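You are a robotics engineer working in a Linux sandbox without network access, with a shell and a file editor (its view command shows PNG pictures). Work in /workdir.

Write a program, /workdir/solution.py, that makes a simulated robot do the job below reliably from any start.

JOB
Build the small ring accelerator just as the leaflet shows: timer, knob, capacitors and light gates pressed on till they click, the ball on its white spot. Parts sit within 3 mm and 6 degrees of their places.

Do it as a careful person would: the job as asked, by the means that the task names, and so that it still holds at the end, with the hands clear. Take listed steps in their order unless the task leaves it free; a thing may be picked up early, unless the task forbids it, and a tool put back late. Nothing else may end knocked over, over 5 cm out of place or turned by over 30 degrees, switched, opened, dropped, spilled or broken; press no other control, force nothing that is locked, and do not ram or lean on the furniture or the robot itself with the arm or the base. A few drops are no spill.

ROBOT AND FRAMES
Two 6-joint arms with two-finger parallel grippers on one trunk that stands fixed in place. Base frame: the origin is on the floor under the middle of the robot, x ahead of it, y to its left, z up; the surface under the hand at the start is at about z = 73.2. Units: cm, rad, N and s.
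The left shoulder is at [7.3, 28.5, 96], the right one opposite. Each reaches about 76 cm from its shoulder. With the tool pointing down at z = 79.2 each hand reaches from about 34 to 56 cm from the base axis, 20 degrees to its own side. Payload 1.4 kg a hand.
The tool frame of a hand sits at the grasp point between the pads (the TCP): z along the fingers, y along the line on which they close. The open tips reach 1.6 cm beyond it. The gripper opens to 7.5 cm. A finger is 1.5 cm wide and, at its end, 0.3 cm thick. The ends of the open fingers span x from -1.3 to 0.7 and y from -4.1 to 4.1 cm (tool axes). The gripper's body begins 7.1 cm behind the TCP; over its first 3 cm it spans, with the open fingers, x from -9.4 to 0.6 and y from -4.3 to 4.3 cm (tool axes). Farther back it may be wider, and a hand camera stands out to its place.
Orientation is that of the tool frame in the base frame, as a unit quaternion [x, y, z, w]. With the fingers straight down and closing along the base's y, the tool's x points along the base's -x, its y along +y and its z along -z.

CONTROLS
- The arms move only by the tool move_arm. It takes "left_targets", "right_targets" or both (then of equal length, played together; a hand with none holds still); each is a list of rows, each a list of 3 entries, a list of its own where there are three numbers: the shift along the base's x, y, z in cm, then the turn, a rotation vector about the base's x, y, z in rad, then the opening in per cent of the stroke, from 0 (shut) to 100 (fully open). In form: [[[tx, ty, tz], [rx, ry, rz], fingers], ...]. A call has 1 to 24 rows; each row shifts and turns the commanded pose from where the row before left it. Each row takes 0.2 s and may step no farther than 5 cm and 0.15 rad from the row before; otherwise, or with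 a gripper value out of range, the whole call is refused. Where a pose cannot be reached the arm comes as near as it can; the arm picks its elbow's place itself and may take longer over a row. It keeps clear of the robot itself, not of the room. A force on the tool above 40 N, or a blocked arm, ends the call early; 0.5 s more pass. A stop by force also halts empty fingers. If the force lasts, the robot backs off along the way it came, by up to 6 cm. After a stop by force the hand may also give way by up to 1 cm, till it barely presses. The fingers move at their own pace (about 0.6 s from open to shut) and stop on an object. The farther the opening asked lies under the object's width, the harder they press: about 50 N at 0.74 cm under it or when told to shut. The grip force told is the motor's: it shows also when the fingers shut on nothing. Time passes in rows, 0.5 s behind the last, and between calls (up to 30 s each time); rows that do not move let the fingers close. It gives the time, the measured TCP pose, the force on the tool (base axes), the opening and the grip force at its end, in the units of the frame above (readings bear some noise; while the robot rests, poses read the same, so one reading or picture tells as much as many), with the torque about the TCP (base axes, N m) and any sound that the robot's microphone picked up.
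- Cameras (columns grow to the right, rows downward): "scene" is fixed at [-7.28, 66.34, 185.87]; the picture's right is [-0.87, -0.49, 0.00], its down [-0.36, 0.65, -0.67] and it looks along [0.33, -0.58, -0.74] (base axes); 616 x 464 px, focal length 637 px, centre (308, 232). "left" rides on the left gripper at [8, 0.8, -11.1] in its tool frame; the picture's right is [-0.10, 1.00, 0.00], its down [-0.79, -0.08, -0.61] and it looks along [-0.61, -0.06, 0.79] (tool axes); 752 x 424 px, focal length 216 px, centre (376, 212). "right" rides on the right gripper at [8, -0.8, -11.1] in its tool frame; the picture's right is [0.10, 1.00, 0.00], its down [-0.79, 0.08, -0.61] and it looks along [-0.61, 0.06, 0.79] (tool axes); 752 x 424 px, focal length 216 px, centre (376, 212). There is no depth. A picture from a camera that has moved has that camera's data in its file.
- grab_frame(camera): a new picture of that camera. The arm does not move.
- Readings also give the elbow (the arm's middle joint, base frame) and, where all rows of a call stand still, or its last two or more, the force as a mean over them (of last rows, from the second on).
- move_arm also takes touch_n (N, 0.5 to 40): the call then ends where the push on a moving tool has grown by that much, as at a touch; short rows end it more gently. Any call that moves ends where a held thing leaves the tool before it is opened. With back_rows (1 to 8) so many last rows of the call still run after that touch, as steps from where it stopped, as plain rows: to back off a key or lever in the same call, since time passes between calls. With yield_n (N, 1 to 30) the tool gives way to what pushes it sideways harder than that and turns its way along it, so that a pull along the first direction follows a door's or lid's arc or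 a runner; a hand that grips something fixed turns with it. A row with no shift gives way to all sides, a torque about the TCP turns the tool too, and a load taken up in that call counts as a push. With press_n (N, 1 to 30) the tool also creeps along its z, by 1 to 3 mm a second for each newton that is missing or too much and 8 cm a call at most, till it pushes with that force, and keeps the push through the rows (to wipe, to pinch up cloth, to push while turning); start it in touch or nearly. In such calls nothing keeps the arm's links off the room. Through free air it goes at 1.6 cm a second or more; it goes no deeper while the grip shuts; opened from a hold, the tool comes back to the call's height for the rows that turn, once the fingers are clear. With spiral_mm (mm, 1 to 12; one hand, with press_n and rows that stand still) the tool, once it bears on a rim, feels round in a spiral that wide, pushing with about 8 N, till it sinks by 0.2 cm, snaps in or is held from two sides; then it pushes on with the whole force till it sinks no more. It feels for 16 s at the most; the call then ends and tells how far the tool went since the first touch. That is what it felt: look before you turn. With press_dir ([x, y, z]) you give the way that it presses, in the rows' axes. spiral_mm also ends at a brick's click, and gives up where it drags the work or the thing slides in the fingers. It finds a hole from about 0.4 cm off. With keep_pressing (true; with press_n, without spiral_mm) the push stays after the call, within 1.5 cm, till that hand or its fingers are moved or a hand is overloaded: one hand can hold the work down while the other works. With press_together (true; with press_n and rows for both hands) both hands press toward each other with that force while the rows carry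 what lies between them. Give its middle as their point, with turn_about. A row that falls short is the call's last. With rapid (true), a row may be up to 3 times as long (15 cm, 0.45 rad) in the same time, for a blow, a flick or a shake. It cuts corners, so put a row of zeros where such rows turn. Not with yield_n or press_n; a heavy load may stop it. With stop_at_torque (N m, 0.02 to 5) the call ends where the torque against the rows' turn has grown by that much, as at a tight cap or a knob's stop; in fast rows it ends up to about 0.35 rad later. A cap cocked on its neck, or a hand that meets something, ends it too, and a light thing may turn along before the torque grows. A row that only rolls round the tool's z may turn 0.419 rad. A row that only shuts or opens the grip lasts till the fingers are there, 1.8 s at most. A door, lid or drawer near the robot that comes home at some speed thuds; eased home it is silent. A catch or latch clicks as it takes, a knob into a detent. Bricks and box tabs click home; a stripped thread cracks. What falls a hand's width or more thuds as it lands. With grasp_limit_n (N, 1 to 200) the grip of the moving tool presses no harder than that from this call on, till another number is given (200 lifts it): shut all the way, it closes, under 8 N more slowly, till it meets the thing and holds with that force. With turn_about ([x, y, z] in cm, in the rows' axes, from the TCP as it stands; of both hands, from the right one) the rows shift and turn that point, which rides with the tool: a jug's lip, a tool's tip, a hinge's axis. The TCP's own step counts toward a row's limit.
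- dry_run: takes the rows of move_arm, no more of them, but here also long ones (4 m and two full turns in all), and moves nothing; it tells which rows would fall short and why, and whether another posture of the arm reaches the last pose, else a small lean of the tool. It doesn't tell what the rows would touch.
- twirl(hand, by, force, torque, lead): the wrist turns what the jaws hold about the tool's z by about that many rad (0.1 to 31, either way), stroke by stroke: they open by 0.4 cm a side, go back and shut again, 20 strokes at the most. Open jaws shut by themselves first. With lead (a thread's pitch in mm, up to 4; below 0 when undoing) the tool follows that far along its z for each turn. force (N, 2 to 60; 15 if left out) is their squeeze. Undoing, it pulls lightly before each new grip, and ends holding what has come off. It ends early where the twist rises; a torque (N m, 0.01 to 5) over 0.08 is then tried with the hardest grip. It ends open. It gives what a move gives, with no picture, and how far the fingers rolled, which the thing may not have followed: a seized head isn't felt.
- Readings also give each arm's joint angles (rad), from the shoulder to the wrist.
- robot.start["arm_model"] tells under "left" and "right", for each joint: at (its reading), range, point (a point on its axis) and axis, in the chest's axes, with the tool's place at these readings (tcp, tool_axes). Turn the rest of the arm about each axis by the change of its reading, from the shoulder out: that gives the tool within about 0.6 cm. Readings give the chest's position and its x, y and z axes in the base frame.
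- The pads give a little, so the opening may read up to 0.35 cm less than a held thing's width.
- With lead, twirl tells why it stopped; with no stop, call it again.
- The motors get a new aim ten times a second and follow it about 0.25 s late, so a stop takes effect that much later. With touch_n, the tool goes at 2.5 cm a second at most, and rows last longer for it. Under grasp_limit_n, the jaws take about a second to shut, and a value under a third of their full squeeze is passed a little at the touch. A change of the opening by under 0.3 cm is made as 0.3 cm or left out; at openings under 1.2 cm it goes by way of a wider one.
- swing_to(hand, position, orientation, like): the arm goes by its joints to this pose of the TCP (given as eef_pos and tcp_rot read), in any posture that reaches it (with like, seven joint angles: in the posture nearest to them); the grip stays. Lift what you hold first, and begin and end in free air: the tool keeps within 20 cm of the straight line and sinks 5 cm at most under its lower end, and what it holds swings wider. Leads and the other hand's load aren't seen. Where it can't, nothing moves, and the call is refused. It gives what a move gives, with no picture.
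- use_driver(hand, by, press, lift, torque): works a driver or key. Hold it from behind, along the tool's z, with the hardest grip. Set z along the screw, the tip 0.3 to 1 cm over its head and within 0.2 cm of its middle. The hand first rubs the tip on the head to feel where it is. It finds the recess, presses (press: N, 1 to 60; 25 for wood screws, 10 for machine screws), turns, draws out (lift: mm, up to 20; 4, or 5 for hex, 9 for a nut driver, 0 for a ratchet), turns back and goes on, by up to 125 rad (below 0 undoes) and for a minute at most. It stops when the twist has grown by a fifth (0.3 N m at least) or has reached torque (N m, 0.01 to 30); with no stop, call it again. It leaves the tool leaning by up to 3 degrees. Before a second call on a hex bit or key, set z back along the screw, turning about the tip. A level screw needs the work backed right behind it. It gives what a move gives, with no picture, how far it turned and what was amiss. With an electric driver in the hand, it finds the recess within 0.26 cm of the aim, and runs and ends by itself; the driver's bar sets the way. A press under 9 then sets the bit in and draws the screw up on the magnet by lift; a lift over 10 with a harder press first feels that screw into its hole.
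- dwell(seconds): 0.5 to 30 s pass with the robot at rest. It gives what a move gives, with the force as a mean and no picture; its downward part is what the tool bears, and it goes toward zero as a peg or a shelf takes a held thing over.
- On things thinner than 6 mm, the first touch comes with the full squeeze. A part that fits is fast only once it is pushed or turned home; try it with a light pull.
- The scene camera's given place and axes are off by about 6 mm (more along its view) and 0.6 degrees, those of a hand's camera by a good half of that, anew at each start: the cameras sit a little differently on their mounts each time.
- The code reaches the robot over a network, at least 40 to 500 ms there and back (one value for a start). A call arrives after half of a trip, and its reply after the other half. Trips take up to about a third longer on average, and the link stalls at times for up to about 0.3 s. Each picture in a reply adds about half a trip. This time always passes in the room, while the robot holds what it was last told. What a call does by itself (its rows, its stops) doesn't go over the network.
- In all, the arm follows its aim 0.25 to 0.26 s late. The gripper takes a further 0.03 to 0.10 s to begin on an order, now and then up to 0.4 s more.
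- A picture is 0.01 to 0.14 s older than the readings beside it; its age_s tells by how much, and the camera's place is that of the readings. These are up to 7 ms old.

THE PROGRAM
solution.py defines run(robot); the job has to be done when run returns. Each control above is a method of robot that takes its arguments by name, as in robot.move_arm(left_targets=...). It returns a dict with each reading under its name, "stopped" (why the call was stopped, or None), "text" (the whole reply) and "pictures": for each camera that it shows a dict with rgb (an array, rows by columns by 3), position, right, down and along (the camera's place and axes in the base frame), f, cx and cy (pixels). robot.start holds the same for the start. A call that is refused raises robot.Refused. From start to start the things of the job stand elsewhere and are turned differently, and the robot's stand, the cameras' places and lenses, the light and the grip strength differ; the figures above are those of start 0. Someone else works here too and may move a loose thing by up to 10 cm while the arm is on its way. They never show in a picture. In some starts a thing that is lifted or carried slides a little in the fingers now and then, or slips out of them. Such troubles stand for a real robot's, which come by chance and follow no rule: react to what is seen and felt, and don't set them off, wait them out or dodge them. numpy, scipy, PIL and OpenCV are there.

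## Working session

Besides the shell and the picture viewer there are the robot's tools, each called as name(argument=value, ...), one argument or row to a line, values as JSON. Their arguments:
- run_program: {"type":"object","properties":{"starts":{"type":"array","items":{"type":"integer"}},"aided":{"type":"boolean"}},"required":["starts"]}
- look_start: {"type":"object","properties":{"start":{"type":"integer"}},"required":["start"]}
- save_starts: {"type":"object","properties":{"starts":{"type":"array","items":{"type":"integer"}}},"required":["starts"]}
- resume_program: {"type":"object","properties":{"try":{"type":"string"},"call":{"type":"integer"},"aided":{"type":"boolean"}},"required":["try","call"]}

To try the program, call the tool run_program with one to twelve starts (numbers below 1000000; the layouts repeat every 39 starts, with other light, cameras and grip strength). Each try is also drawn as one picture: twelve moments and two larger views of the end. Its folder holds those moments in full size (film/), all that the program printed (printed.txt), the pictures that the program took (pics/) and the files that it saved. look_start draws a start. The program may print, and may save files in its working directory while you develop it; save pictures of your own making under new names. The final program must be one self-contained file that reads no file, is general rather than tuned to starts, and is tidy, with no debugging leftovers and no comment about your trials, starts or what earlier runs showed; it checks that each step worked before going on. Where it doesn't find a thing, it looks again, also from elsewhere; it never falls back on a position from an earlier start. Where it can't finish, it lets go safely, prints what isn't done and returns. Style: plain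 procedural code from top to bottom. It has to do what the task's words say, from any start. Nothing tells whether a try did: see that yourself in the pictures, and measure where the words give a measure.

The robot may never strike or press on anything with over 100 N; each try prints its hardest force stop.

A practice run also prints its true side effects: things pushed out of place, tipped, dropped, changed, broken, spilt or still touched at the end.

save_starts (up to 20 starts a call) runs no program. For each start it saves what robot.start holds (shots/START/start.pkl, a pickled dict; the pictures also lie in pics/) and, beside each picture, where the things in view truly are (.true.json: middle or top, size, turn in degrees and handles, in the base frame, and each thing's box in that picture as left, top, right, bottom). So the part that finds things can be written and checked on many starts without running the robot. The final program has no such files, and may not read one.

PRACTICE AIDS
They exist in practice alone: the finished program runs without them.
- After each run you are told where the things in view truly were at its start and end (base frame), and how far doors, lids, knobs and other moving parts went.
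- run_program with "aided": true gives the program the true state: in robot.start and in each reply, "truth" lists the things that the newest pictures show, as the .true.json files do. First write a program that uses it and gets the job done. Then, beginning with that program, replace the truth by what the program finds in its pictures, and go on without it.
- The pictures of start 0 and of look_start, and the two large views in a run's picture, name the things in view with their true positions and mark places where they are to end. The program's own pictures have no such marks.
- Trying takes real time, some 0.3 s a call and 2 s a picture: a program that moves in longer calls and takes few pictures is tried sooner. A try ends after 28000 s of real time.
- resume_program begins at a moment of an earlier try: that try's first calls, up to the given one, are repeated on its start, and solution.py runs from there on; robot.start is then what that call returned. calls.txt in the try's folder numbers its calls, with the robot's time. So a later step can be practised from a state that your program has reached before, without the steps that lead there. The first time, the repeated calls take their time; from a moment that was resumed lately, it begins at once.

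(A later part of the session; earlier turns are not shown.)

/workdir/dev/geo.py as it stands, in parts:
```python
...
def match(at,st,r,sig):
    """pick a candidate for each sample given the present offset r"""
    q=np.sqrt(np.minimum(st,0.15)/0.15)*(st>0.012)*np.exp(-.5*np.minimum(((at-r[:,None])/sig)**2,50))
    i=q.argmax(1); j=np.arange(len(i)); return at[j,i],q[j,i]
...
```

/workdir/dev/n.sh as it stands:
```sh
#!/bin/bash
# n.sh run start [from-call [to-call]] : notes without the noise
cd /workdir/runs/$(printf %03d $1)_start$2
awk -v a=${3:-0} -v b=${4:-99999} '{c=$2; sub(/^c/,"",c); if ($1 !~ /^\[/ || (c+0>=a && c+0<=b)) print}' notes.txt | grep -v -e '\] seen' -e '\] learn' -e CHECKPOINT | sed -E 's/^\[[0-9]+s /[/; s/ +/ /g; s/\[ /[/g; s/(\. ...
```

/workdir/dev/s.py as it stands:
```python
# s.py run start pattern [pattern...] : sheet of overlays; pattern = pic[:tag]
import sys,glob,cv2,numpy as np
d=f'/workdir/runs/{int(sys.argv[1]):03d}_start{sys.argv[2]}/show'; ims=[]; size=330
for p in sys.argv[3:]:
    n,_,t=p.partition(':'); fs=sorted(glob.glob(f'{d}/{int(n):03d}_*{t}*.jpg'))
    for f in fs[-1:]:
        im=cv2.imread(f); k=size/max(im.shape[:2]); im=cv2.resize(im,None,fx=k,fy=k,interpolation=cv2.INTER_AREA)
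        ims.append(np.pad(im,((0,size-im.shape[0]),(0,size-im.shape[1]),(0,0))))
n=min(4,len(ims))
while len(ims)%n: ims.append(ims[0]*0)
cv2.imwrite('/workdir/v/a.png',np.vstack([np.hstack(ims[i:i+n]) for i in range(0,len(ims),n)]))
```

```bash
cd /workdir; cat > dev/t.sh <<'EOF'
#!/bin/bash
# t.sh run starts... : one line per move, troubles in full
r=$1; shift
for s in "$@"; do echo "== $s"; cd /workdir/runs/$(printf %03d $r)_start$s
python - <<'PY'
import re
out=[]; 
for l in open('notes.txt'):
    m=re.match(r'\[(\d+)s c(\d+) p(\d+)\] +(.*)',l)
    if not m: out.append(l.strip()[:100]); continue
    t,c,p,x=m.groups()
    if x.startswith('MOVE'):
        w=x.split(); k=re.match(r'MOVE (drag )?(.*?) (left|right)',x)
        name={'capacitor':'C','timer':'T','knob':'K','blue coil':'Bc','orange coil':'Oc','track curve':'V','lock clip':'L','light gate':'G','ball':'O'}.get(k.group(2),k.group(2))
        out.append(name+k.group(3)[0]+('~' if k.group(1) else '' if ' True ' in x else '>')+('*' if re.search(r' 2\.2 to',x) else '')+c)
    elif x.startswith('TROUBLE'): out.append(f'\n  [c{c} p{p} {x[8:]}]')
    elif x.startswith('felt'): out[-1]+='f'
    elif x.startswith('stuck'): out[-1]+='!'
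    elif x.startswith('SLID'): out[-1]+='s'
    elif x.startswith(('MISSING','END','Trace')): out.append(x[:150])
    elif 'thud' in x: out[-1]+='(thud)'
print(' '.join(out))
PY
done
EOF
chmod +x dev/t.sh; dev/t.sh 16 40 54 5 12 10 17
```

```text
== 40
Cr>53s Cr75f Cr>104 Cr>125 Cr147f Tr174 Kr201 Bcr234 Ocr263 Ocr>265 Ocr267 
  [c274 p57 the fingers have met something] Ocr276 Ocr278 
  [c287 p60 the fingers have not shut on the part] Ocr289 Ocr>291 Ocr293 
  [c302 p64 the fingers have not shut on the part] Ocr>304 
  [c315 p66 the fingers have not shut on the part] Ocr>320 Ocr322 Vl354 Vr387 Vl423f Vl~459 Vr483 Ll>515 Ll>*518 Lr545 Ll579 Ll583f Ll616 Ll>654s Lr677 Ll>709 Lr730 Ll>759 Lr780 Gr>807 Gl>828 Gr850f Gr>881s Gr902f Or931 MISSING [] END cpu 99.05 MB 337
== 54
Cr>62 Cr>84s Cr106f Cr>138s Cr160f Tr>190 
  [c198 p46 the arm has not arrived: stopped in row 5 (right hand): the held thing left the tool; the commanded pose is now the measured one] Tr>202 Tr225 Kr255 Bcr288 Bcr290 Ocr324 Vr353 Vl>386 Vr408 Vl>*444s Vr467 Vl>499 Vr520 Lr552 Ll582!!f! Ll668f!f Lr721!f Ll>760 Lr782 Ll>814 Lr835 Gr>863 Gr886 Gr~915 Gr~938 Gr~960 Gr~984 Gr>*1009 Gr~1012 Gr>*1042 Gl>1067 Gr>1070 Gl>1090 Gr1112f Or1146 MISSING [] END cpu 121.55 MB 341
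== 5
Cr>53 Cr>73 Cr95f Cr>125 Cr>146 Cr168f Tr203 Kr>234s Kr256 Bcr289 Ocr322 Ocr324 Vl352f!f!f!f Vl>469 Vr489 Vr529 Vl>*565 Vr587 Ll620!!!! 
  [c715 p109 the part does not go onto its place] Ll731 Ll763 Ll>791 Lr814! Ll>856 Lr878 Ll>911 Lr932 Lr958 Gr>984 Gr1005f Gr~1038 Gr~1054 Gr~1068 Gr~1092 Gr>*1118 Gr1140 Or1170 
  [c1194 p179 the part does not sit on its place] Or1196 
  [c1202 p182 no grasp suits the part] 
  [c1230 p194 no grasp suits the part] 
  [c1288 p219 no grasp suits the part] 
  [c1346 p244 no grasp suits the part] MISSING ['ball'] END cpu 129.31 MB 337
== 12
Cr>71 Cr95f Cr>124 
  [c130 p39 the fingers have met something] Cr>132 Cr>153s Cr175f Tr208 Tr210 Kr242 Bcr>273 Bcr294 Ocr>326 Ocr346 Vr372 Vr403f Vr441 
  [c449 p86 the arm has not arrived: stopped in row 4 (right hand): the held thing left the tool; the commanded pose is now the measured one] Vl>453 Vr474 Vl>506 
  [c513 p96 the fingers have met something] Vr>517 Vr539 Lr573! Lr616 Lr645 Lr672 Lr676 Lr680 Lr684 Lr688 Lr692 Lr696 Lr700 Lr704 
  [c712 p139 the part is not between the fingers] Lr717 Lr752s Lr786 
  [c792 p151 the part is not between the fingers] Lr797 Lr801 Lr805 
  [c813 p157 the part is not between the fingers] Lr818 Lr822 
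  [c829 p161 the part is not between the fingers] Lr834 Lr838 
  [c845 p165 the part is not between the fingers] Lr850 Lr854 
  [c861 p169 the part is not between the fingers] Gr>864 Gr>889 Gr911 Gr>937 Gl>959 Gr982 Or1012 MISSING ['lock clip'] END cpu 121.94 MB 334
== 10
Cr>51 
  [c64 p26 something lies under the part] Cr>80 Cr103f Cl>131 Cr152f Tr184 Kr214 Bcr244 Ocr269 Vl301 Vr331 Vr363 Vl>393 Vr414 Lr449 Lr453 Lr481 Ll>515 Lr536 Ll564 Lr597 Ll>629 Lr650 Gr>682 Gl>702 Gr724f Gr>754 Gl>775 Gr797 Or828 MISSING [] END cpu 90.01 MB 337
== 17
Cr>55 Cr78f Cr>108 Cr129f Tr155 Kr182 Bcr213 Ocr245 Vl275 Vl309 Vr347 Vl>384 Vr407 Ll439 Ll444 Ll448 Ll452 Ll456 Ll460 Ll464 Ll468 Ll472 Ll476 Ll480 Ll484 Ll488 Ll492 Ll496 Ll500 Ll504 Ll508 Ll512 Ll516 Ll520 Ll524 Ll528 Ll532 Ll536 Ll540 Ll544 Ll548 Ll552 Ll556 Ll560 Ll564 Ll568 Ll572 Ll576 Ll580 Ll584 Ll588 Ll592 Ll596 Ll600 Ll604 Ll608 Ll612 Ll616 Ll620 Ll624 Ll628 Ll632 Ll636 Ll640 Ll644 Ll648 Ll652 Ll656 Ll660 Ll664 Ll668 Gr>672 Gl>696 Gr721 Gr>751 Gr773f Or810 MISSING ['lock clip', 'lock clip', 'lock clip', 'lock clip', 'lock clip', 'lock clip'] END cpu 100.43 MB 338
```

View /workdir/runs/016_start40/film.png

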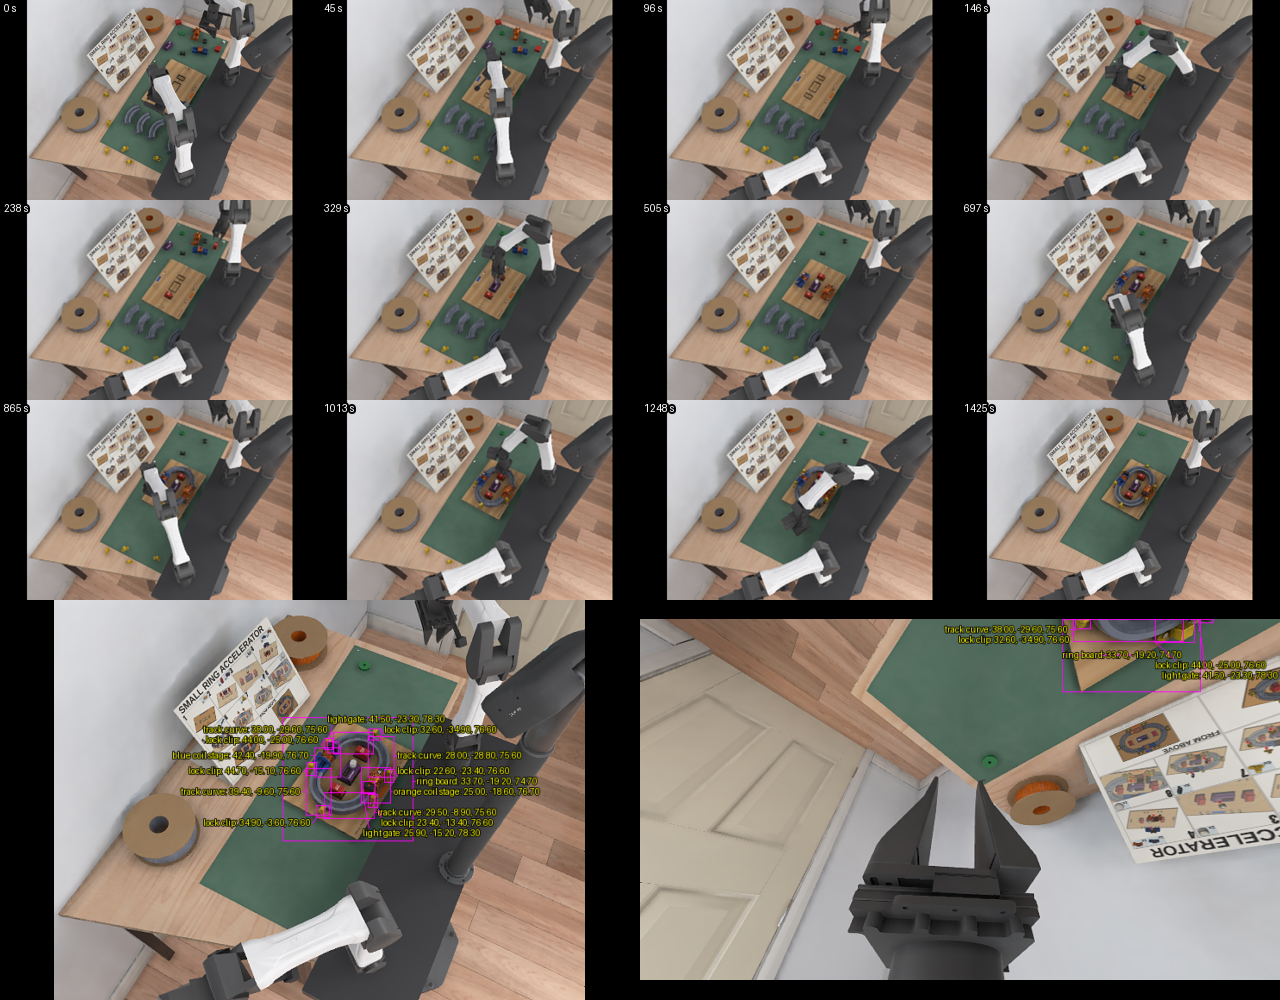

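```bash
cd /workdir; for s in 40 54 5 12 10 17; do echo $s $(grep -E 'END' runs/016_start$s/notes.txt | cut -c1-24) $(grep -m1 -E ' c5[0-9][0-9] ' runs/016_start$s/notes.txt | cut -c1-18); done; grep -m1 -E ' c5[0-9][0-9] ' runs/013_start2/notes.txt | cut -c1-18;  grep -m1 -E ' c5[0-9][0-9] ' runs/012_start0/notes.txt | cut -c1-18; ls runs | grep 012; dev/n.sh 16 40 263 322 | grep -v -e lower -e settle -e rise | cut -c1-140; python dev/s.py 16 40 55:hover 56:hover 57:hover 58:hover 59:hover 60:grasp 64:grasp 68:hover
```

```text
40 [2941s c963 p160] END cp [1376s c500 p93]
54 [3178s c1176 p180] END c [1221s c502 p91] l
5 [3740s c1406 p268] END c [1469s c501 p83]
12 [2745s c1042 p194] END c [1352s c500 p94] T
10 [2679s c867 p145] END cp [1464s c500 p93]
17 [2229s c843 p218] END cp [1199s c500 p110]
[1742s c500 p70]  
[1085s c501 p86]  
012_start0
012_start1
012_start19
012_start2
012_start3
012_start4
012_start5
012_start6
012_start7
[c263 p54] refit 0.6 0.7 [-0.1 -0.3 0.0 0.1 0.0 -0.1] free -0.1 [-0.3 -0.4 0.8 -0.1 -0.0 -0.1]
[c263 p54] MOVE orange coil right [37.6 -64.6 75.1] 4.6 1.0 to [24.5 -18.6 74.2 ] True 0.6 [-0. 0. -1.]
[c265 p55] recheck green disc False 0.9 0.8 [2.1 1.4 0.0 -0.1 0.3 8.0]
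[c265 p55] recheck light gate False 0.8 0.6 [1.8 0.0 -0.3 -0.6 -1. -0.8]
[c265 p55] recheck orange coil True 0.6 0.2 [-1.2 -5.9 0.7 0.3 4.9 -170.2]
[c265 p55] MOVE orange coil right [37.3 -65.4 75.2] 4.6 1.0 to [26.8 -49.2 73.2 ] False 3.4 [0.0 -0.1 -0.9]
[c267 p56] recheck green disc False 0.9 0.8 [1.9 -0.0 -0.0 0.0 -0.0 -11.3]
[c267 p56] recheck light gate False 0.8 0.5 [0.4 -0.3 -0.1 0.3 0. 0.3 ]
[c267 p56] recheck orange coil True 0.6 0.2 [-1.2 8.9 -1.1 -4.0 8.2 -171.3]
[c267 p56] MOVE orange coil right [37.5 -64.3 75.1] 4.6 1.0 to [24.5 -18.6 74.2 ] True 1.8 [-0.0 0.0 -1. ]
[c269 p57] recheck green disc False 0.9 0.8 [2.0 -1.9 -0.0 0.0 -0.1 10.7]
[c269 p57] recheck light gate False 0.8 0.6 [1.0 -1.7 0.5 -0.3 -0.0 0.2]
[c269 p57] recheck orange coil True 0.6 0.2 [0.5 -0.7 0.1 -0.1 0.6 0.4]
[c274 p57] TROUBLE the fingers have met something
[c276 p57] MOVE orange coil right [37.5 -64.4 75.1] 4.6 1.0 to [24.5 -18.6 74.2 ] True 2.8 [-0.0 0.0 -1. ]
[c278 p58] recheck green disc False 0.9 0.8 [-2.4 1.0 0.0 -0.0 0.1 9.5]
[c278 p58] recheck light gate False 0.8 0.6 [-0.8 0.9 -0.1 0.0 0.0 -0.1]
[c278 p58] recheck orange coil True 0.5 0.2 [-2.7 1.1 0.9 2.0 3.0 -2.9]
[c278 p58] MOVE orange coil right [37.4 -64.4 75.2] 4.6 1.0 to [24.5 -18.6 74.2 ] True 3.8 [-0.0 -0.0 -1. ]
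[c280 p59] recheck green disc False 0.9 0.8 [0.1 -0.4 -0.0 -0.1 -0.0 -9.9]
[c280 p59] recheck light gate False 0.8 0.5 [-0.3 -0.2 -0.0 -0.0 -0.0 -0.9]
[c280 p59] recheck orange coil True 0.6 0.2 [-2.1 -2.0 -0.9 -0.4 4.3 0.2]
[c285 p60] refit 0.5 0.2 [-0.1 -0.3 -0.6 0.1 0.1 -0.0] free -0.1 [0.2 -0.5 -2.1 -0.2 2.6 2.5]
[c286 p60] shut 0.8 56.9 [0.1 -1.7 -0.7 0.2 0.1 0.1 ]
[c287 p60] TROUBLE the fingers have not shut on the part
[c289 p60] MOVE orange coil right [37.3 -64.5 75.0] 4.6 1.0 to [24.5 -18.6 74.2 ] True 4.5 [-0.1 -0.1 -0.9]
[c291 p61] recheck green disc False 0.9 0.8 [-0.8 0.2 -0. 0.0 0. -11.1]
[c291 p61] recheck light gate False 0.7 0.4 [-0.8 0.1 0.0 -0.0 0.3 0.8]
[c291 p61] recheck orange coil True 0.6 0.2 [13.1 -6.9 2.0 -12.6 1.3 -151.7]
[c291 p61] MOVE orange coil right [38.1 -65.3 75.2] 4.6 1.0 to [26.8 -49.4 73.2 ] False 4.3 [0.5 -0.3 -0.7]
[c293 p62] recheck green disc False 0.9 0.7 [0.6 0.3 -0.0 0. -0.0 -7.0]
[c293 p62] recheck orange coil True 0.7 0.2 [-19.3 6.6 -1.6 -17.9 -13.7 148.8]
[c293 p62] MOVE orange coil right [35.9 -64.7 75.0] 4.6 1.0 to [24.5 -18.6 74.2 ] True 4.6 [0.2 0.1 -0.9]
[c295 p63] recheck green disc False 0.9 0.8 [-0.9 0.4 0.0 0.1 0.1 -12.3]
[c295 p63] recheck light gate False 0.8 0.5 [-0.5 1.5 0.2 0.0 0.9 -1.2]
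[c295 p63] recheck orange coil True 0.6 0.3 [-6.7 1.6 -0.1 -7.1 15.7 3.1 ]
[c300 p64] refit 0.5 0.3 [0.6 0.3 1.4 -0.6 -0.0 -0.0] free -0.1 [1.2 0.1 1.2 -2.3 -0.8 -0.5]
[c301 p64] shut 3.1 56.9 [-0.7 0.1 1.4 0.8 0.0 0.1 ]
[c302 p64] TROUBLE the fingers have not shut on the part
[c304 p64] MOVE orange coil right [35.7 -64.2 75.2] 3.2 1.0 to [26.8 -49.2 73.2 ] False 4.9 [0.0 -0.1 -0.9]
[c306 p65] recheck green disc False 0.9 0.7 [-0.6 -1.3 -0.0 -0.1 -0.1 -12.4]
[c306 p65] recheck light gate False 0.8 0.6 [-1.0 -1.5 -0.9 0.0 0.3 0.2]
[c306 p65] recheck orange coil True 0.6 0.3 [-0.6 -1.2 0.5 1.2 2.3 0.9]
[c313 p66] refit 0.7 0.2 [0.1 -0.1 -0.8 -0.3 0.3 -0.2] free -0.1 [-0.1 -0.9 -0.3 -2.5 1.1 -0.6]
[c314 p66] shut 0.0 43.5 [-0.3 0.6 -2.1 0.1 0.4 -0.3]
[c315 p66] TROUBLE the fingers have not shut on the part
[c320 p66] MOVE orange coil right [35.7 -64.4 75.2] 4.6 1.0 to [26.8 -49.5 73.2] False 5.0 [0.3 -0.6 -0.6]
[c322 p67] recheck green disc False 0.7 0.6 [2.6 0.6 -0.0 0.1 -0.1 11.4]
[c322 p67] recheck light gate False 0.6 0.6 [1.1 0.6 0.4 0.4 -0.6 1.1]
[c322 p67] recheck orange coil True 0.5 0.7 [-12.5 30.5 -0.7 -1.4 -3.5 -0.9]
[c322 p67] MOVE orange coil right [34.3 -61.3 75.1] 4.6 1.0 to [24.5 -18.6 74.2 ] True 4.6 [-0.0 0.1 -0.9]
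```

View /workdir/v/a.png

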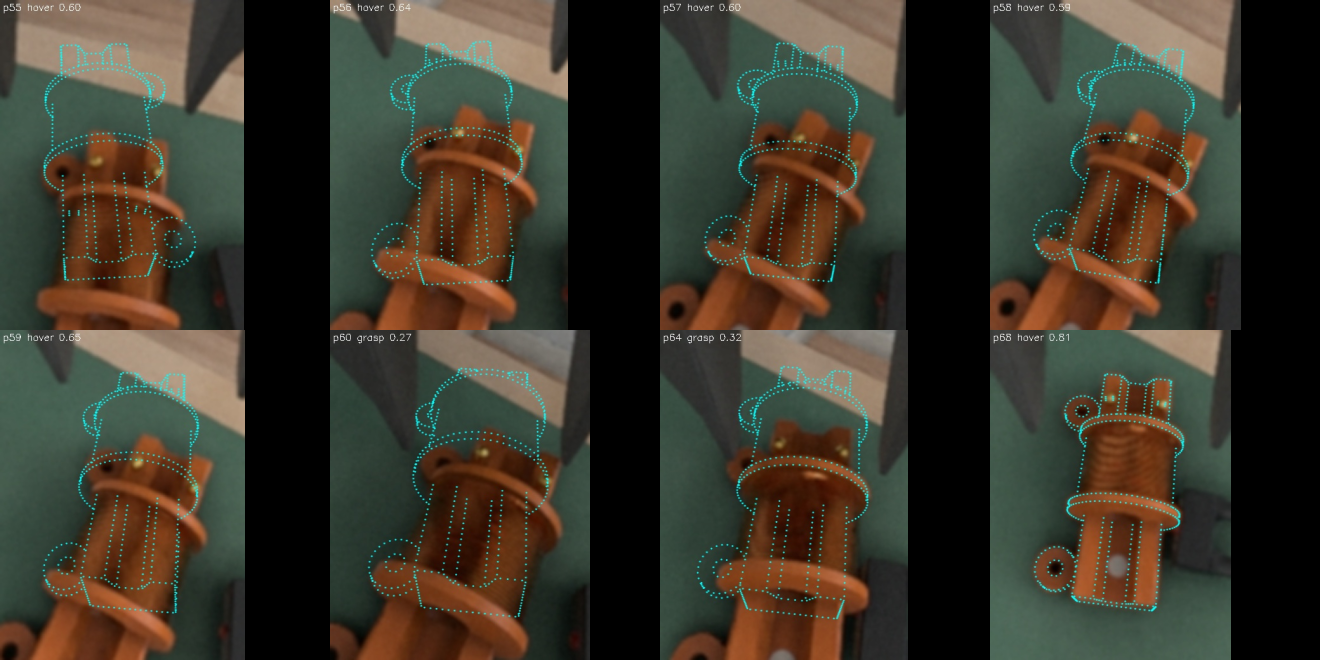

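```bash
cd /workdir; wc -l src/*; cat src/1_core.py src/2_shapes.py
```

```text
   209 src/1_core.py
   352 src/2_shapes.py
   336 src/3_fit.py
   354 src/4_find.py
   409 src/5_move.py
   200 src/6_plan.py
   520 src/7_act.py
    42 src/8_run.py
  2422 total
"""Builds the small ring accelerator from its kit.

The hand cameras find the board and the parts by their colours and edges. Pictures of the
board also calibrate each arm. A planner picks grasps, with stops on the mat where a part
has to be turned over or handed to the other arm. Lengths are in cm, angles in rad.
"""
import itertools
from contextlib import suppress
from functools import partial
from types import SimpleNamespace as Record

import cv2
import numpy as np
from scipy.spatial import ConvexHull
from scipy.spatial.transform import Rotation

PI = np.pi
DEG = PI / 180
MAT_TOP = 73.2
MAT_THICKNESS = 0.2
BOARD_TOP = MAT_TOP + 1.0
STROKE = 7.5

world = Record()


class Trouble(Exception):
    """A step has not worked and has to be taken up afresh."""


# ---------------------------------------------------------------- poses (4 x 4 matrices)

def shift(x=0.0, y=0.0, z=0.0):
    x, y, z = np.broadcast_arrays(x, y, z)
    T = np.tile(np.eye(4), x.shape + (1, 1))
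    T[..., 0, 3], T[..., 1, 3], T[..., 2, 3] = x, y, z
    return T


def turn(axis, angle):
    i, j = {"x": (1, 2), "y": (2, 0), "z": (0, 1)}[axis]
    T = np.tile(np.eye(4), np.shape(angle) + (1, 1))
    T[..., i, i] = T[..., j, j] = np.cos(angle)
    T[..., j, i] = np.sin(angle)
    T[..., i, j] = -np.sin(angle)
    return T


def pose(position, axes):
    T = np.eye(4)
    u, _, v = np.linalg.svd(np.asarray(axes, float))
    T[:3, :3], T[:3, 3] = u @ v, position
    return T


def inverse(T):
    return np.linalg.inv(T)


def carry(T, points):
    """The points, moved by one pose or by each of several."""
    return np.asarray(points, float) @ np.swapaxes(T[..., :3, :3], -1, -2) + T[..., None, :3, 3]


def nudge(step):
    """The pose of a shift and a rotation vector."""
    T = shift(*step[:3])
    T[:3, :3] = cv2.Rodrigues(np.array(step[3:], float))[0]
    return T


def gap(A, B):
    """The shift and rotation vector that lead from A to B, in the axes of A."""
    T = inverse(A) @ B
    return np.r_[T[:3, 3], Rotation.from_matrix(T[:3, :3]).as_rotvec()]


def stride(A, B):
    """The shift and rotation vector that lead from A to B, in the outer axes."""
    return (gap(A, B).reshape(2, 3) @ A[:3, :3].T).ravel()


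def moved(T, step):
    """The pose after a shift and a turn about its own origin, in the outer axes."""
    return shift(*(T[:3, 3] + step[:3])) @ nudge(np.r_[0, 0, 0, step[3:]]) @ shift(*-T[:3, 3]) @ T


def adjoint(T):
    """Takes a small step from the inner axes of T to the outer ones."""
    R = T[:3, :3]
    return np.block([[R, np.cross(T[:3, 3], R.T).T], [np.zeros((3, 3)), R]])


def spread(length, angle):
    """The covariance of a small step; each argument is one deviation or three."""
    return np.diag(np.r_[np.broadcast_to(length, 3), np.broadcast_to(angle, 3)] ** 2)


def restated(covariance, T):
    return adjoint(T) @ covariance @ adjoint(T).T


def norm(v):
    return np.linalg.norm(v, axis=-1)


def unit(v):
    return v / np.maximum(norm(v), 1e-9)[..., None]


# ---------------------------------------------------------------- the arms' kinematics

JOINT_RANGE = np.array([[-2.57, 3.0], [-1.52, 2.04], [0.05, 3.04], [-1.525, 1.525], [0.045, 3.09], [-2.05, 2.05]])
# With its elbow any straighter than this, the arm shakes.
LEAST_ELBOW = 0.5
UPPER_ARM, FOREARM, WRIST_LINK, WRIST_TO_TCP = 26.4, (-6.0, 0, 24.5), 7.4, (4.4, 0, 16.63)
# An arm's errors: six joint offsets, its base's pose, its camera's pose, and the sag of three joints.
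ERROR_SPREAD = np.r_[np.array([0.8, 0.8, 0.8, 2.8, 2, 2.5]) * DEG, 1.1, 0.5, 0.6, np.array([0.25, 0.7, 0.05]) * DEG,
                     [0.4] * 3, [0.4 * DEG] * 3, np.array([0.3, 0.8, 1.5]) * DEG]
USUAL_SAG = np.array([0.45, 0.6, 2.0]) * DEG


def link_frames(arm, q):
    """The frames of elbow, wrist pitch, wrist yaw and tool on the arm's own base."""
    q = np.moveaxis(q, -1, 0)
    elbow = turn("z", arm.side * q[0]) @ shift(x=2) @ turn("y", q[1]) @ shift(z=UPPER_ARM)
    pitch = elbow @ turn("y", q[2]) @ shift(*FOREARM)
    yaw = pitch @ turn("y", q[3]) @ shift(z=WRIST_LINK)
    tool = yaw @ turn("x", arm.side * (q[4] - PI / 2)) @ turn("z", arm.side * q[5]) @ shift(*WRIST_TO_TCP)
    return elbow, pitch, yaw, tool


def solve_joints(arm, T, least_bend=0.0):
    """The joint angles for tool poses on the arm's own base; beyond its reach, the arm points toward them."""
    R = T[..., :3, :3]
    x, y, z = np.moveaxis(T[..., :3, 3] - R @ WRIST_TO_TCP, -1, 0)
    heading = np.arctan2(y, x)
    c, s = np.cos(heading), np.sin(heading)
    pitch = np.arctan2(c * R[..., 0, 2] + s * R[..., 1, 2], R[..., 2, 2]) % (2 * PI)
    across = [c * R[..., 1, k] - s * R[..., 0, k] for k in range(3)]
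    out = np.hypot(x, y) - 2 - WRIST_LINK * np.sin(pitch)
    up = z - WRIST_LINK * np.cos(pitch)
    fore = norm(FOREARM)
    cosine = (out ** 2 + up ** 2 - UPPER_ARM ** 2 - fore ** 2) / (2 * UPPER_ARM * fore)
    bend = np.arccos(np.clip(cosine, -1, np.cos(least_bend)))
    shoulder = np.arctan2(out, up) - np.arctan2(fore * np.sin(bend), UPPER_ARM + fore * np.cos(bend))
    elbow = bend - np.arctan2(FOREARM[0], FOREARM[2])
    return np.stack([arm.side * heading, shoulder, elbow, pitch - shoulder - elbow,
                     PI / 2 - arm.side * np.arcsin(np.clip(across[2], -1, 1)),
                     arm.side * np.arctan2(across[0], across[1])], -1)


def calibration(arm, state=None):
    """The arm's true base, its true camera mount and all its errors."""
    errors = (world.state if state is None else state)[arm.slot]
    return arm.base @ nudge(errors[6:12]), arm.mount @ nudge(errors[12:18]), errors


def joint_errors(errors, q):
    """How far the joints truly stand from their readings: offsets, and sag under the arm's weight."""
    leans = np.sin(np.cumsum(q[..., 1:4], -1) - [0, 0.24, 0]) * [0.87, 0.55, 0.19]
    result = np.zeros(np.shape(q)) + errors[:6]
    result[..., 1:4] += np.cumsum(leans[..., ::-1], -1)[..., ::-1] * (USUAL_SAG + errors[18:])
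    return result


def true_frames(arm, q, state=None):
    base, _, errors = calibration(arm, state)
    return [base @ frame for frame in link_frames(arm, q + joint_errors(errors, q))]


def tool_at(arm, q, state=None):
    """Where the tool truly is at these joint readings."""
    return true_frames(arm, q, state)[3]


def camera_at(arm, q, state=None):
    return tool_at(arm, q, state) @ calibration(arm, state)[1]


def joints_for(arm, T, least_bend=0.0):
    """The joint readings at which the tool truly has these poses."""
    base, _, errors = calibration(arm)
    q = solve_joints(arm, inverse(base) @ T, least_bend)
    return q - joint_errors(errors, q - joint_errors(errors, q))


def nearest_joints(arm, T):
    """The joint readings for these poses, or for the nearest ones that the arm can take."""
    return joints_for(arm, T, 0.24).clip(*JOINT_RANGE.T)


def slack(q):
    """How far the joints stay from their limits; below zero where they cannot be had."""
    return np.minimum(np.minimum(q - JOINT_RANGE[:, 0], JOINT_RANGE[:, 1] - q).min(-1), q[..., 2] - LEAST_ELBOW)


# The landmarks lie level; the filter's state holds their x, y and yaw behind the errors of both arms.
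BOARD = Record(slot=np.arange(42, 45), top=BOARD_TOP)
MAT = Record(slot=np.arange(45, 48), top=MAT_TOP)


def landmark_pose(landmark, state=None):
    x, y, yaw = (world.state if state is None else state)[landmark.slot]
    return shift(x, y, landmark.top) @ turn("z", yaw)


def board_pose():
    return landmark_pose(BOARD)


# ---------------------------------------------------------------- shapes
# A shape is a set of edge samples, for fitting it to pictures, and of convex solids, for
# hidden edges, silhouettes and clearances. Patches are solids of another colour.

def sketch(step=0.2):
    return Record(samples=[], solids=[], patches=[], step=step)


def add_edge(s, a, b, weight=1.0, drawn=0, radius=0.0):
    """A straight edge, a drawn line or, with a radius, one flank of a cylinder."""
    a, b = np.array(a, float), np.array(b, float)
    n = max(1, round(norm(b - a) / s.step))
    for t in (np.arange(n) + 0.5) / n:
        s.samples.append(np.r_[a + (b - a) * t, unit(b - a), radius, drawn, weight])


def add_path(s, points, weight=1.0, closed=True):
    for a, b in zip(points, points[1:] + points[:1] if closed else points[1:]):
        add_edge(s, a, b, weight)


def add_arc(s, T, radius, start=0.0, end=2 * PI, weight=1.0, drawn=0):
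    n = max(8, int((end - start) * radius / s.step))
    for at in T @ turn("z", start + (end - start) * (np.arange(n) + 0.5) / n) @ shift(x=radius):
        s.samples.append(np.r_[at[:3, 3], at[:3, 1], 0, drawn, weight])


def rectangle(x0, x1, y0, y1, z):
    return [(x0, y0, z), (x1, y0, z), (x1, y1, z), (x0, y1, z)]


def block(x0, x1, y0, y1, z0, z1):
    return np.array(rectangle(x0, x1, y0, y1, z0) + rectangle(x0, x1, y0, y1, z1), float)


def cylinder(T, radius, height):
    ring = (turn("z", np.arange(12) * PI / 6) @ shift(x=radius))[:, :3, 3]
    return carry(T, np.r_[ring, ring + [0, 0, height]])


def add_box(s, *limits, foot=1.0, solid=True):
    corners = block(*limits)
    add_path(s, list(corners[:4]), foot)
    add_path(s, list(corners[4:]))
    for a, b in zip(corners[:4], corners[4:]):
        add_edge(s, a, b)
    if solid:
        s.solids.append(corners)


def add_drum(s, T, radius, height, top=1.0, foot=1.0, own_colour=True):
    add_arc(s, T, radius, weight=foot)
    add_arc(s, T @ shift(z=height), radius, weight=top)
    for side in (-1, 1):
        add_edge(s, *carry(T, [(0, 0, 0), (0, 0, height)]), radius=side * radius)
    s.solids.append(cylinder(T, radius, height))
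    if not own_colour:
        s.patches.append((s.solids[-1], None))


def add_eyelet(s, x, y, radius, height):
    add_drum(s, shift(x, y), radius, height, foot=0.5)
    for z in (0, height):
        add_arc(s, shift(x, y, z), 0.325)


def finished(s):
    rows = np.array([row for row in s.samples if row[8] > 0]).reshape(-1, 9)
    planes = [np.unique(ConvexHull(solid).equations.round(5), axis=0) for solid in s.solids]
    return Record(points=rows[:, :3], tangents=rows[:, 3:6], traits=rows[:, 6:] * [1, 1, s.step],
                  solids=s.solids, planes=planes, patches=s.patches)


def joined(members):
    """One shape from several, each with its pose."""
    return Record(points=np.concatenate([carry(T, s.points) for s, T in members]),
                  tangents=np.concatenate([s.tangents @ T[:3, :3].T for s, T in members]),
                  traits=np.concatenate([s.traits for s, _ in members]),
                  solids=[carry(T, solid) for s, T in members for solid in s.solids],
                  planes=[planes @ inverse(T) for s, T in members for planes in s.planes], patches=[])


BOARD_HALF, MAT_HALF = (17.6, 12.8), (19.41, 49.92)
PINS = [(a * x, b * y) for x, y in ((3.8, 10.7), (6.2, 10.7), (15.7, 1.2)) for a in (-1, 1) for b in (-1, 1)]
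PIN_HEIGHT, SOCKET_HEIGHT, TRACK_HEIGHT, EYELET_HEIGHT, TIMER_HEIGHT, SHAFT_X = 1.9, 0.6, 2.57, 0.57, 2.35, 1.94


def board_shape(outline_only=False):
    s = sketch(0.3)
    x, y = BOARD_HALF
    add_box(s, -x, x, -y, y, MAT_TOP - BOARD_TOP, 0, foot=0)
    if outline_only:
        return finished(s)
    for side in (-1, 1):
        for radius in (6.32, 9.72):
            add_edge(s, (-5, side * radius, 0), (5, side * radius, 0), drawn=1)
            add_arc(s, shift(x=5 * side) @ turn("z", -side * PI / 2), radius, 0, PI, drawn=1)
        add_path(s, rectangle(-2.18, 2.18, side * 10.83, side * 12.2, 0))
    for pin in PINS:
        add_drum(s, shift(*pin), 0.3, PIN_HEIGHT - 0.3, top=0, foot=0)
        s.solids[-1] = cylinder(shift(*pin), 0.3, PIN_HEIGHT)
    for x, half in ((0, 3.56), (-7.6, 1.46), (7.6, 1.46)):
        x0, x1, y = x - half, x + half, 2.36
        add_box(s, x0, x1, -y, y, 0, SOCKET_HEIGHT, solid=False)
        add_box(s, x0 + 0.3, x1 - 0.3, 0.3 - y, y - 0.3, 0, SOCKET_HEIGHT, solid=False)
        for wall in ((x0, x0 + 0.3, -y, y), (x1 - 0.3, x1, -y, y), (x0, x1, -y, 0.3 - y), (x0, x1, y - 0.3, y)):
            s.solids.append(block(*wall, 0, SOCKET_HEIGHT))
    return finished(s)


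def mat_shape():
    s = sketch(1.0)
    x, y = MAT_HALF
    add_path(s, rectangle(-x, x, -y, y, 0))
    return finished(s)


PROFILE = [(-1.6, 0), (-1.6, TRACK_HEIGHT), (-0.78, TRACK_HEIGHT), (-0.44, 1.92),
           (0.44, 1.92), (0.78, TRACK_HEIGHT), (1.6, TRACK_HEIGHT), (1.6, 0)]
PROFILE_WEIGHTS = (0.5, 1, 1, 0.5, 0.5, 1, 1, 0.5)


def track_solids(a, b):
    """The two walls and the floor of the track between two of its cross-sections."""
    return [np.array([end[i] for end in (a, b) for i in piece]) for piece in ((0, 1, 2, 3), (4, 5, 6, 7), (0, 3, 4, 7))]


def coil_shape():
    s = sketch()
    axis = shift(z=2.6) @ turn("y", PI / 2)
    for side in (-1, 1):
        inner, outer = ([(side * x, y, z) for y, z in PROFILE] for x in (1.8, 4.95))
        add_path(s, outer)
        for a, b, weight in zip(inner, outer, PROFILE_WEIGHTS):
            add_edge(s, a, b, weight)
        s.solids += track_solids(inner, outer) + [block(side * 3.8 - 0.55, side * 3.8 + 0.55, -2.3, -1.6, 0, EYELET_HEIGHT)]
        add_drum(s, axis @ shift(z=side * 1.5), 2.3, side * 0.3)
        add_eyelet(s, side * 3.8, -2.7, 0.88, EYELET_HEIGHT)
        add_drum(s, shift(-3.5, side * 1.21, TRACK_HEIGHT), 0.17, 0.55, top=0, foot=0, own_colour=False)
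    add_drum(s, axis @ shift(z=-1.5), 2.0, 3.0, top=0, foot=0, own_colour=False)
    return finished(s)


def curve_shape():
    """A quarter circle of track, with its origin in its own middle."""
    s = sketch()
    angles = np.linspace(0.0075, PI / 2 - 0.0075, 13)
    for (y, z), weight in zip(PROFILE, PROFILE_WEIGHTS):
        add_arc(s, shift(z=z), 8 + y, angles[0], angles[-1], weight)
    sections = [list(carry(T, [(8 + y, 0, z) for y, z in PROFILE])) for T in turn("z", angles)]
    for a, b in zip(sections, sections[1:]):
        s.solids += track_solids(a, b)
    for end, order in ((0, [0, 1, 2]), (-1, [1, 0, 2])):
        add_path(s, sections[end])
        add_eyelet(s, *np.array([10.7, 1.2])[order[:2]], 0.88, EYELET_HEIGHT)
        s.solids.append(block(9.4, 10.3, 0.65, 1.75, 0, EYELET_HEIGHT)[:, order])
    return joined([(finished(s), inverse(CURVE_MIDDLE))])


CURVE_MIDDLE = turn("z", PI / 4) @ shift(x=8)


def clip_shape():
    s = sketch(0.15)
    add_box(s, -0.6, 0.6, -0.72, 0.72, 0, 3.28, foot=0.5)
    for side in (-1, 1):
        add_eyelet(s, side * 1.2, 0, 0.82, 0.72)
    return finished(s)


def gate_shape():
    s = sketch(0.15)
    add_box(s, -0.65, 0.65, -1.7, 1.7, 1.36, 2.78)
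    add_arc(s, shift(z=2.81), 0.28, weight=0.5)
    s.patches.append((cylinder(shift(z=2.8), 0.4, 0), None))
    for side in (-1, 1):
        add_box(s, -0.62, 0.62, side * 0.82, side * 1.69, 0.91, 1.36)
        add_drum(s, shift(y=side * 1.21), 0.41, 0.91, top=0)
    return finished(s)


def capacitor_shape():
    s = sketch()
    add_box(s, -1.1, 1.1, -2, 2, 0, 3.4)
    s.patches += [(np.array(rectangle(-0.7, 0.7, -1.6, 1.6, 3.4)), None)]
    return finished(s)


def timer_shape():
    s = sketch()
    add_box(s, -3.2, 3.2, -2, 2, 0, TIMER_HEIGHT, foot=0.7)
    display = rectangle(-2.8, 0.6, -0.4, 1.2, TIMER_HEIGHT)
    add_path(s, display)
    s.patches += [(np.array(rectangle(-2.8, 0.6, -1.7, -0.6, TIMER_HEIGHT)), None), (np.array(display), (0, 0, 1))]
    add_drum(s, shift(SHAFT_X, 0, TIMER_HEIGHT), 0.6, 0.23, foot=0, own_colour=False)
    add_drum(s, shift(SHAFT_X, 0, TIMER_HEIGHT + 0.23), 0.27, 1.2, top=0, foot=0, own_colour=False)
    return finished(s)


def knob_shape():
    s = sketch(0.12)
    add_drum(s, shift(), 0.97, 1.7, foot=0.7)
    s.patches.append((cylinder(shift(), 0.3, 0), (0, 0, -1)))
    return finished(s)


BALL_RADIUS = 0.7


def ball_shape():
    """The bright part of the mirror ball. Each sample stands for the outline in one direction."""
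    s = sketch(0.12)
    directions = [(turn("z", 2.4 * k) @ turn("y", np.arccos(1 - (k + 0.5) / 30)))[:3, 2] for k in range(60)]
    s.samples = [np.r_[0, 0, 0.22, d, 0.52, 2, 0.6] for d in directions]
    s.solids.append(0.54 * np.array(directions) + [0, 0, 0.22])
    return finished(s)


def disc_shape():
    s = sketch()
    add_drum(s, shift(), 2.1, 0.7, foot=0.5)
    return finished(s)


FINGER_TIP = 1.55
FINGER_SECTIONS = np.array([(FINGER_TIP, -0.73, 0.3), (-1.1, -2.55, 0.76), (-4.9, -5.2, 2.35), (-6.2, -9.4, 2.55)])


def finger_shape(side):
    """One finger in the tool's frame with the gripper shut; sections are z, far x and thickness."""
    s = sketch(0.15)
    flank = [(0.6, side * y, z) for z, _, y in FINGER_SECTIONS]
    add_path(s, flank, closed=False)
    add_path(s, [(0.6, side * 0.33, -5.35), (0.6, -side * 0.06, FINGER_TIP), flank[0]], closed=False)
    add_path(s, [(0.6, -side * 0.06, FINGER_TIP), (-0.73, 0, FINGER_TIP), (-4.71, 0, -4.3)], closed=False)
    sections = [rectangle(x, 0.6, side * 0.02, side * y, z) for z, x, y in FINGER_SECTIONS]
    for section in sections[1:]:
        section[1] = (0.6, side * 0.3, section[1][2])
    s.solids = [np.array(a + b) for a, b in zip(sections, sections[1:])]
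    return finished(s)


def palm_shape():
    s = sketch()
    s.solids = [block(-9.4, 0.6, -4.7, 4.7, -10.1, -6.0), cylinder(shift(-4.4, 0, -22), 3.4, 12)]
    return finished(s)


FINGERS = {side: finger_shape(side) for side in (-1, 1)}
PALM = palm_shape()
BARE_BOARD = board_shape()
MAT_EDGE = mat_shape()


def gripper_shape(opening):
    return joined([(PALM, shift())] + [(FINGERS[side], shift(y=side * opening / 2)) for side in (-1, 1)])


# ---------------------------------------------------------------- the kit

def rest_pose(shape, middle, down):
    """How a shape comes to lie when it is laid with this direction down, its middle over the origin."""
    corners = np.concatenate(shape.solids)
    planes = ConvexHull(corners).equations
    down = unit(np.array(down, float))
    for _ in range(9):
        down = planes[(-(planes @ np.r_[middle, 1]) / np.maximum(planes[:, :3] @ down, 1e-9)).argmin(), :3]
    level = np.eye(3)[abs(down).argmin()]
    T = pose((0, 0, 0), [np.cross(np.cross(down, level), down), np.cross(level, down), -down]) @ shift(*-np.array(middle))
    return shift(z=-carry(T, corners)[:, 2].min()) @ T


def pinches(axis, width, spots, cost=0.0, step=10):
    """Grasps across an axis at some spots, from all round it: tool pose, width and cost."""
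    across = {"x": turn("z", PI / 2), "y": shift(), "z": turn("x", PI / 2)}[axis]
    return [(shift(*spot) @ across @ turn("x", flip) @ turn("y", angle) @ shift(x, 0, depth - FINGER_TIP), width, cost + extra)
            for spot in spots for flip in (0, PI) for angle in np.arange(0, 360, step) * DEG
            for x, depth, extra in ((0.25, 0.9, 0), (0.15, 0.5, 0.3), (-0.15, 0.4, 0.6))]


def make_kind(name, colour, shape, middle, grasps, places, turns=1, downs=((0, 0, -1),), rims=(0.0,), clicks=False, drop=0.0, berth=0.0):
    """A kind of part.

    It looks the same after so many turns about z. Off its mark, it comes to rest on a rim, so high above its place.
    It may be let go up to drop above its place, and is kept a berth along its x while it passes its neighbours.
    """
    others = [down for down in np.r_[np.eye(3), -np.eye(3)[2 * (turns > 1):]] if tuple(down) not in downs]
    tools, widths, costs = (np.array(column) for column in zip(*grasps)) if grasps else ([], [], [])
    return Record(name=name, colour=colour, shape=shape, middle=np.array(middle, float), places=places,
                  tools=tools, widths=widths, costs=costs, twins=turn("z", np.arange(turns) * 2 * PI / turns),
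                  rests=np.array([rest_pose(shape, middle, down) for down in [*downs, *others]]), usual_rests=len(downs),
                  radius=norm(np.concatenate(shape.solids) - middle).max(), rims=np.array(rims), engage=max(rims),
                  clicks=clicks, drop=drop, berth=berth)


def coil_kind(colour, yaw):
    grasps = (pinches("y", 4.6, [(0, 0, 2.9)]) + pinches("y", 3.2, [(-3.1, 0, 1.8), (3.1, 0, 1.8)], 1.5)
              + pinches("z", 4.6, [(0, 0, 2.6)], 1))
    return make_kind(colour + " coil", colour, coil_shape(), (0, -0.1, 2.0), grasps, [turn("z", yaw) @ shift(y=-8)], rims=[PIN_HEIGHT])


def curve_kind():
    """The pads have to bear evenly on the inner wall, or they would turn the curve."""
    pad = np.linspace([(0.6, 0, FINGER_TIP), (-0.73, 0, FINGER_TIP)], [(0.6, 0, -2.5), (-3.5, 0, -2.5)], 40).reshape(-1, 3)
    grasps = []
    for tool, width, cost in pinches("x", 3.2, [(0, 0, 1.5)]):
        _, along, height = carry(tool, pad).T
        along = along[height < TRACK_HEIGHT - 0.1]
        tool = shift(y=-(along.min() + along.max()) / 2) @ tool
        grasps += [(shift(x=-8) @ turn("z", angle * DEG) @ shift(x=8) @ tool, width, cost + extra)
                   for angle, extra in ((0, 0), (-15, 0.7), (15, 0.7), (-30, 1.8), (30, 1.8))]
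    places = [shift(x) @ turn("z", k * PI / 2) @ CURVE_MIDDLE for k, x in enumerate((5, -5, -5, 5))]
    return make_kind("track curve", "grey", curve_shape(), (-0.7, 0, 1.2), grasps + pinches("z", TRACK_HEIGHT, [(0, 0, 1.3)], 1),
                     places, rims=[TRACK_HEIGHT, PIN_HEIGHT], berth=0.15)


def ball_kind():
    kind = make_kind("ball", "pale", ball_shape(), (0, 0, 0), [], [shift(3.5, -8, 1.92 + BALL_RADIUS)], 24, drop=0.6)
    kind.tools = np.array([turn("y", PI) @ shift(x, 0, depth - FINGER_TIP) for x, depth in ((0.05, 0.38), (-0.25, 0.3), (0.05, -0.15))])
    kind.widths, kind.costs = np.full(3, 2 * BALL_RADIUS), np.array([0, 1.5, 30])
    kind.twins = np.concatenate([kind.twins @ turn("y", pitch * DEG) for pitch in range(-50, 31, 10)])
    kind.rests = shift(z=[BALL_RADIUS])
    return kind


SIDEWAYS = ((1, 0, 0), (0, 0, -1))
TIMER = make_kind("timer", "purple", timer_shape(), (0, 0, 1.2),
                  pinches("y", 4, [(0, 0, 1.6)]) + pinches("y", 4, [(-1.5, 0, 1.6), (1.5, 0, 1.6)], 1)
                  + pinches("x", 6.4, [(0, 0, 1.6)], 1) + pinches("z", TIMER_HEIGHT, [(-0.5, 0, 1.2)], 1),
                  [shift()], rims=[SOCKET_HEIGHT], clicks=True)
CAPACITOR = make_kind("capacitor", "red", capacitor_shape(), (0, 0, 1.7),
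                      pinches("y", 4, [(0, 0, 1.8)]) + pinches("y", 4, [(x, 0, z) for x in (-0.5, 0.5) for z in (1.8, 2.6)], 0.3, step=5)
                      + pinches("x", 2.2, [(0, 0, 2.2)]) + pinches("z", 3.4, [(0, 0, 1.7)], 0.3),
                      [shift(x=-7.6), shift(x=7.6)], 2, SIDEWAYS, [SOCKET_HEIGHT], True)
KNOB = make_kind("knob", "pale", knob_shape(), (0, 0, 0.85), pinches("y", 1.94, [(0, 0, 1.1)]) + pinches("z", 1.7, [(0, 0, 0.85)], 1),
                 [shift(SHAFT_X, 0, TIMER_HEIGHT + 0.23)], 24, rims=[1.15], clicks=True)
ORANGE_COIL, BLUE_COIL, CURVE, BALL = coil_kind("orange", 0), coil_kind("blue", PI), curve_kind(), ball_kind()
CLIP = make_kind("lock clip", "yellow", clip_shape(), (0, 0, 1.2),
                 pinches("x", 1.2, [(0, 0, 2.4)]) + pinches("y", 1.44, [(0, 0, 2.4)]) + pinches("x", 1.2, [(0, 0, 2.8)], 0.3)
                 + pinches("y", 1.44, [(0, 0, 2.85)], 0.3) + pinches("z", 3.28, [(0, 0, 1.64)], 1),
                 [shift(x, y, EYELET_HEIGHT) @ turn("z", 0 if y else PI / 2)
                  for x, y in ((-5, -10.7), (5, -10.7), (-5, 10.7), (5, 10.7), (-15.7, 0), (15.7, 0))],
                 2, rims=[PIN_HEIGHT - EYELET_HEIGHT])
GATE = make_kind("light gate", "dark", gate_shape(), (0, 0, 1.75),
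                 pinches("y", 3.4, [(0, 0, 2.05)]) + pinches("y", 3.4, [(x, 0, 2.15) for x in (-0.45, -0.2, 0.2, 0.45)], 0.4, step=5)
                 + pinches("y", 3.4, [(0, 0, 1.3), (0, 0, 2.5)], 3)
                 + pinches("x", 1.3, [(0, 0, 2.2)]) + pinches("z", 2.78, [(x, y, 1.39) for x in (-0.3, 0.3) for y in (-1.21, 1.21)], 2),
                 [shift(-3.5, -8, TRACK_HEIGHT), shift(3.5, 8, TRACK_HEIGHT)], 2, SIDEWAYS, [0.65], True)
DISC = make_kind("green disc", "lime", disc_shape(), (0, 0, 0.3), [], [], 24)
STEPS = [CAPACITOR, TIMER, KNOB, BLUE_COIL, ORANGE_COIL, CURVE, CLIP, GATE, BALL]
```

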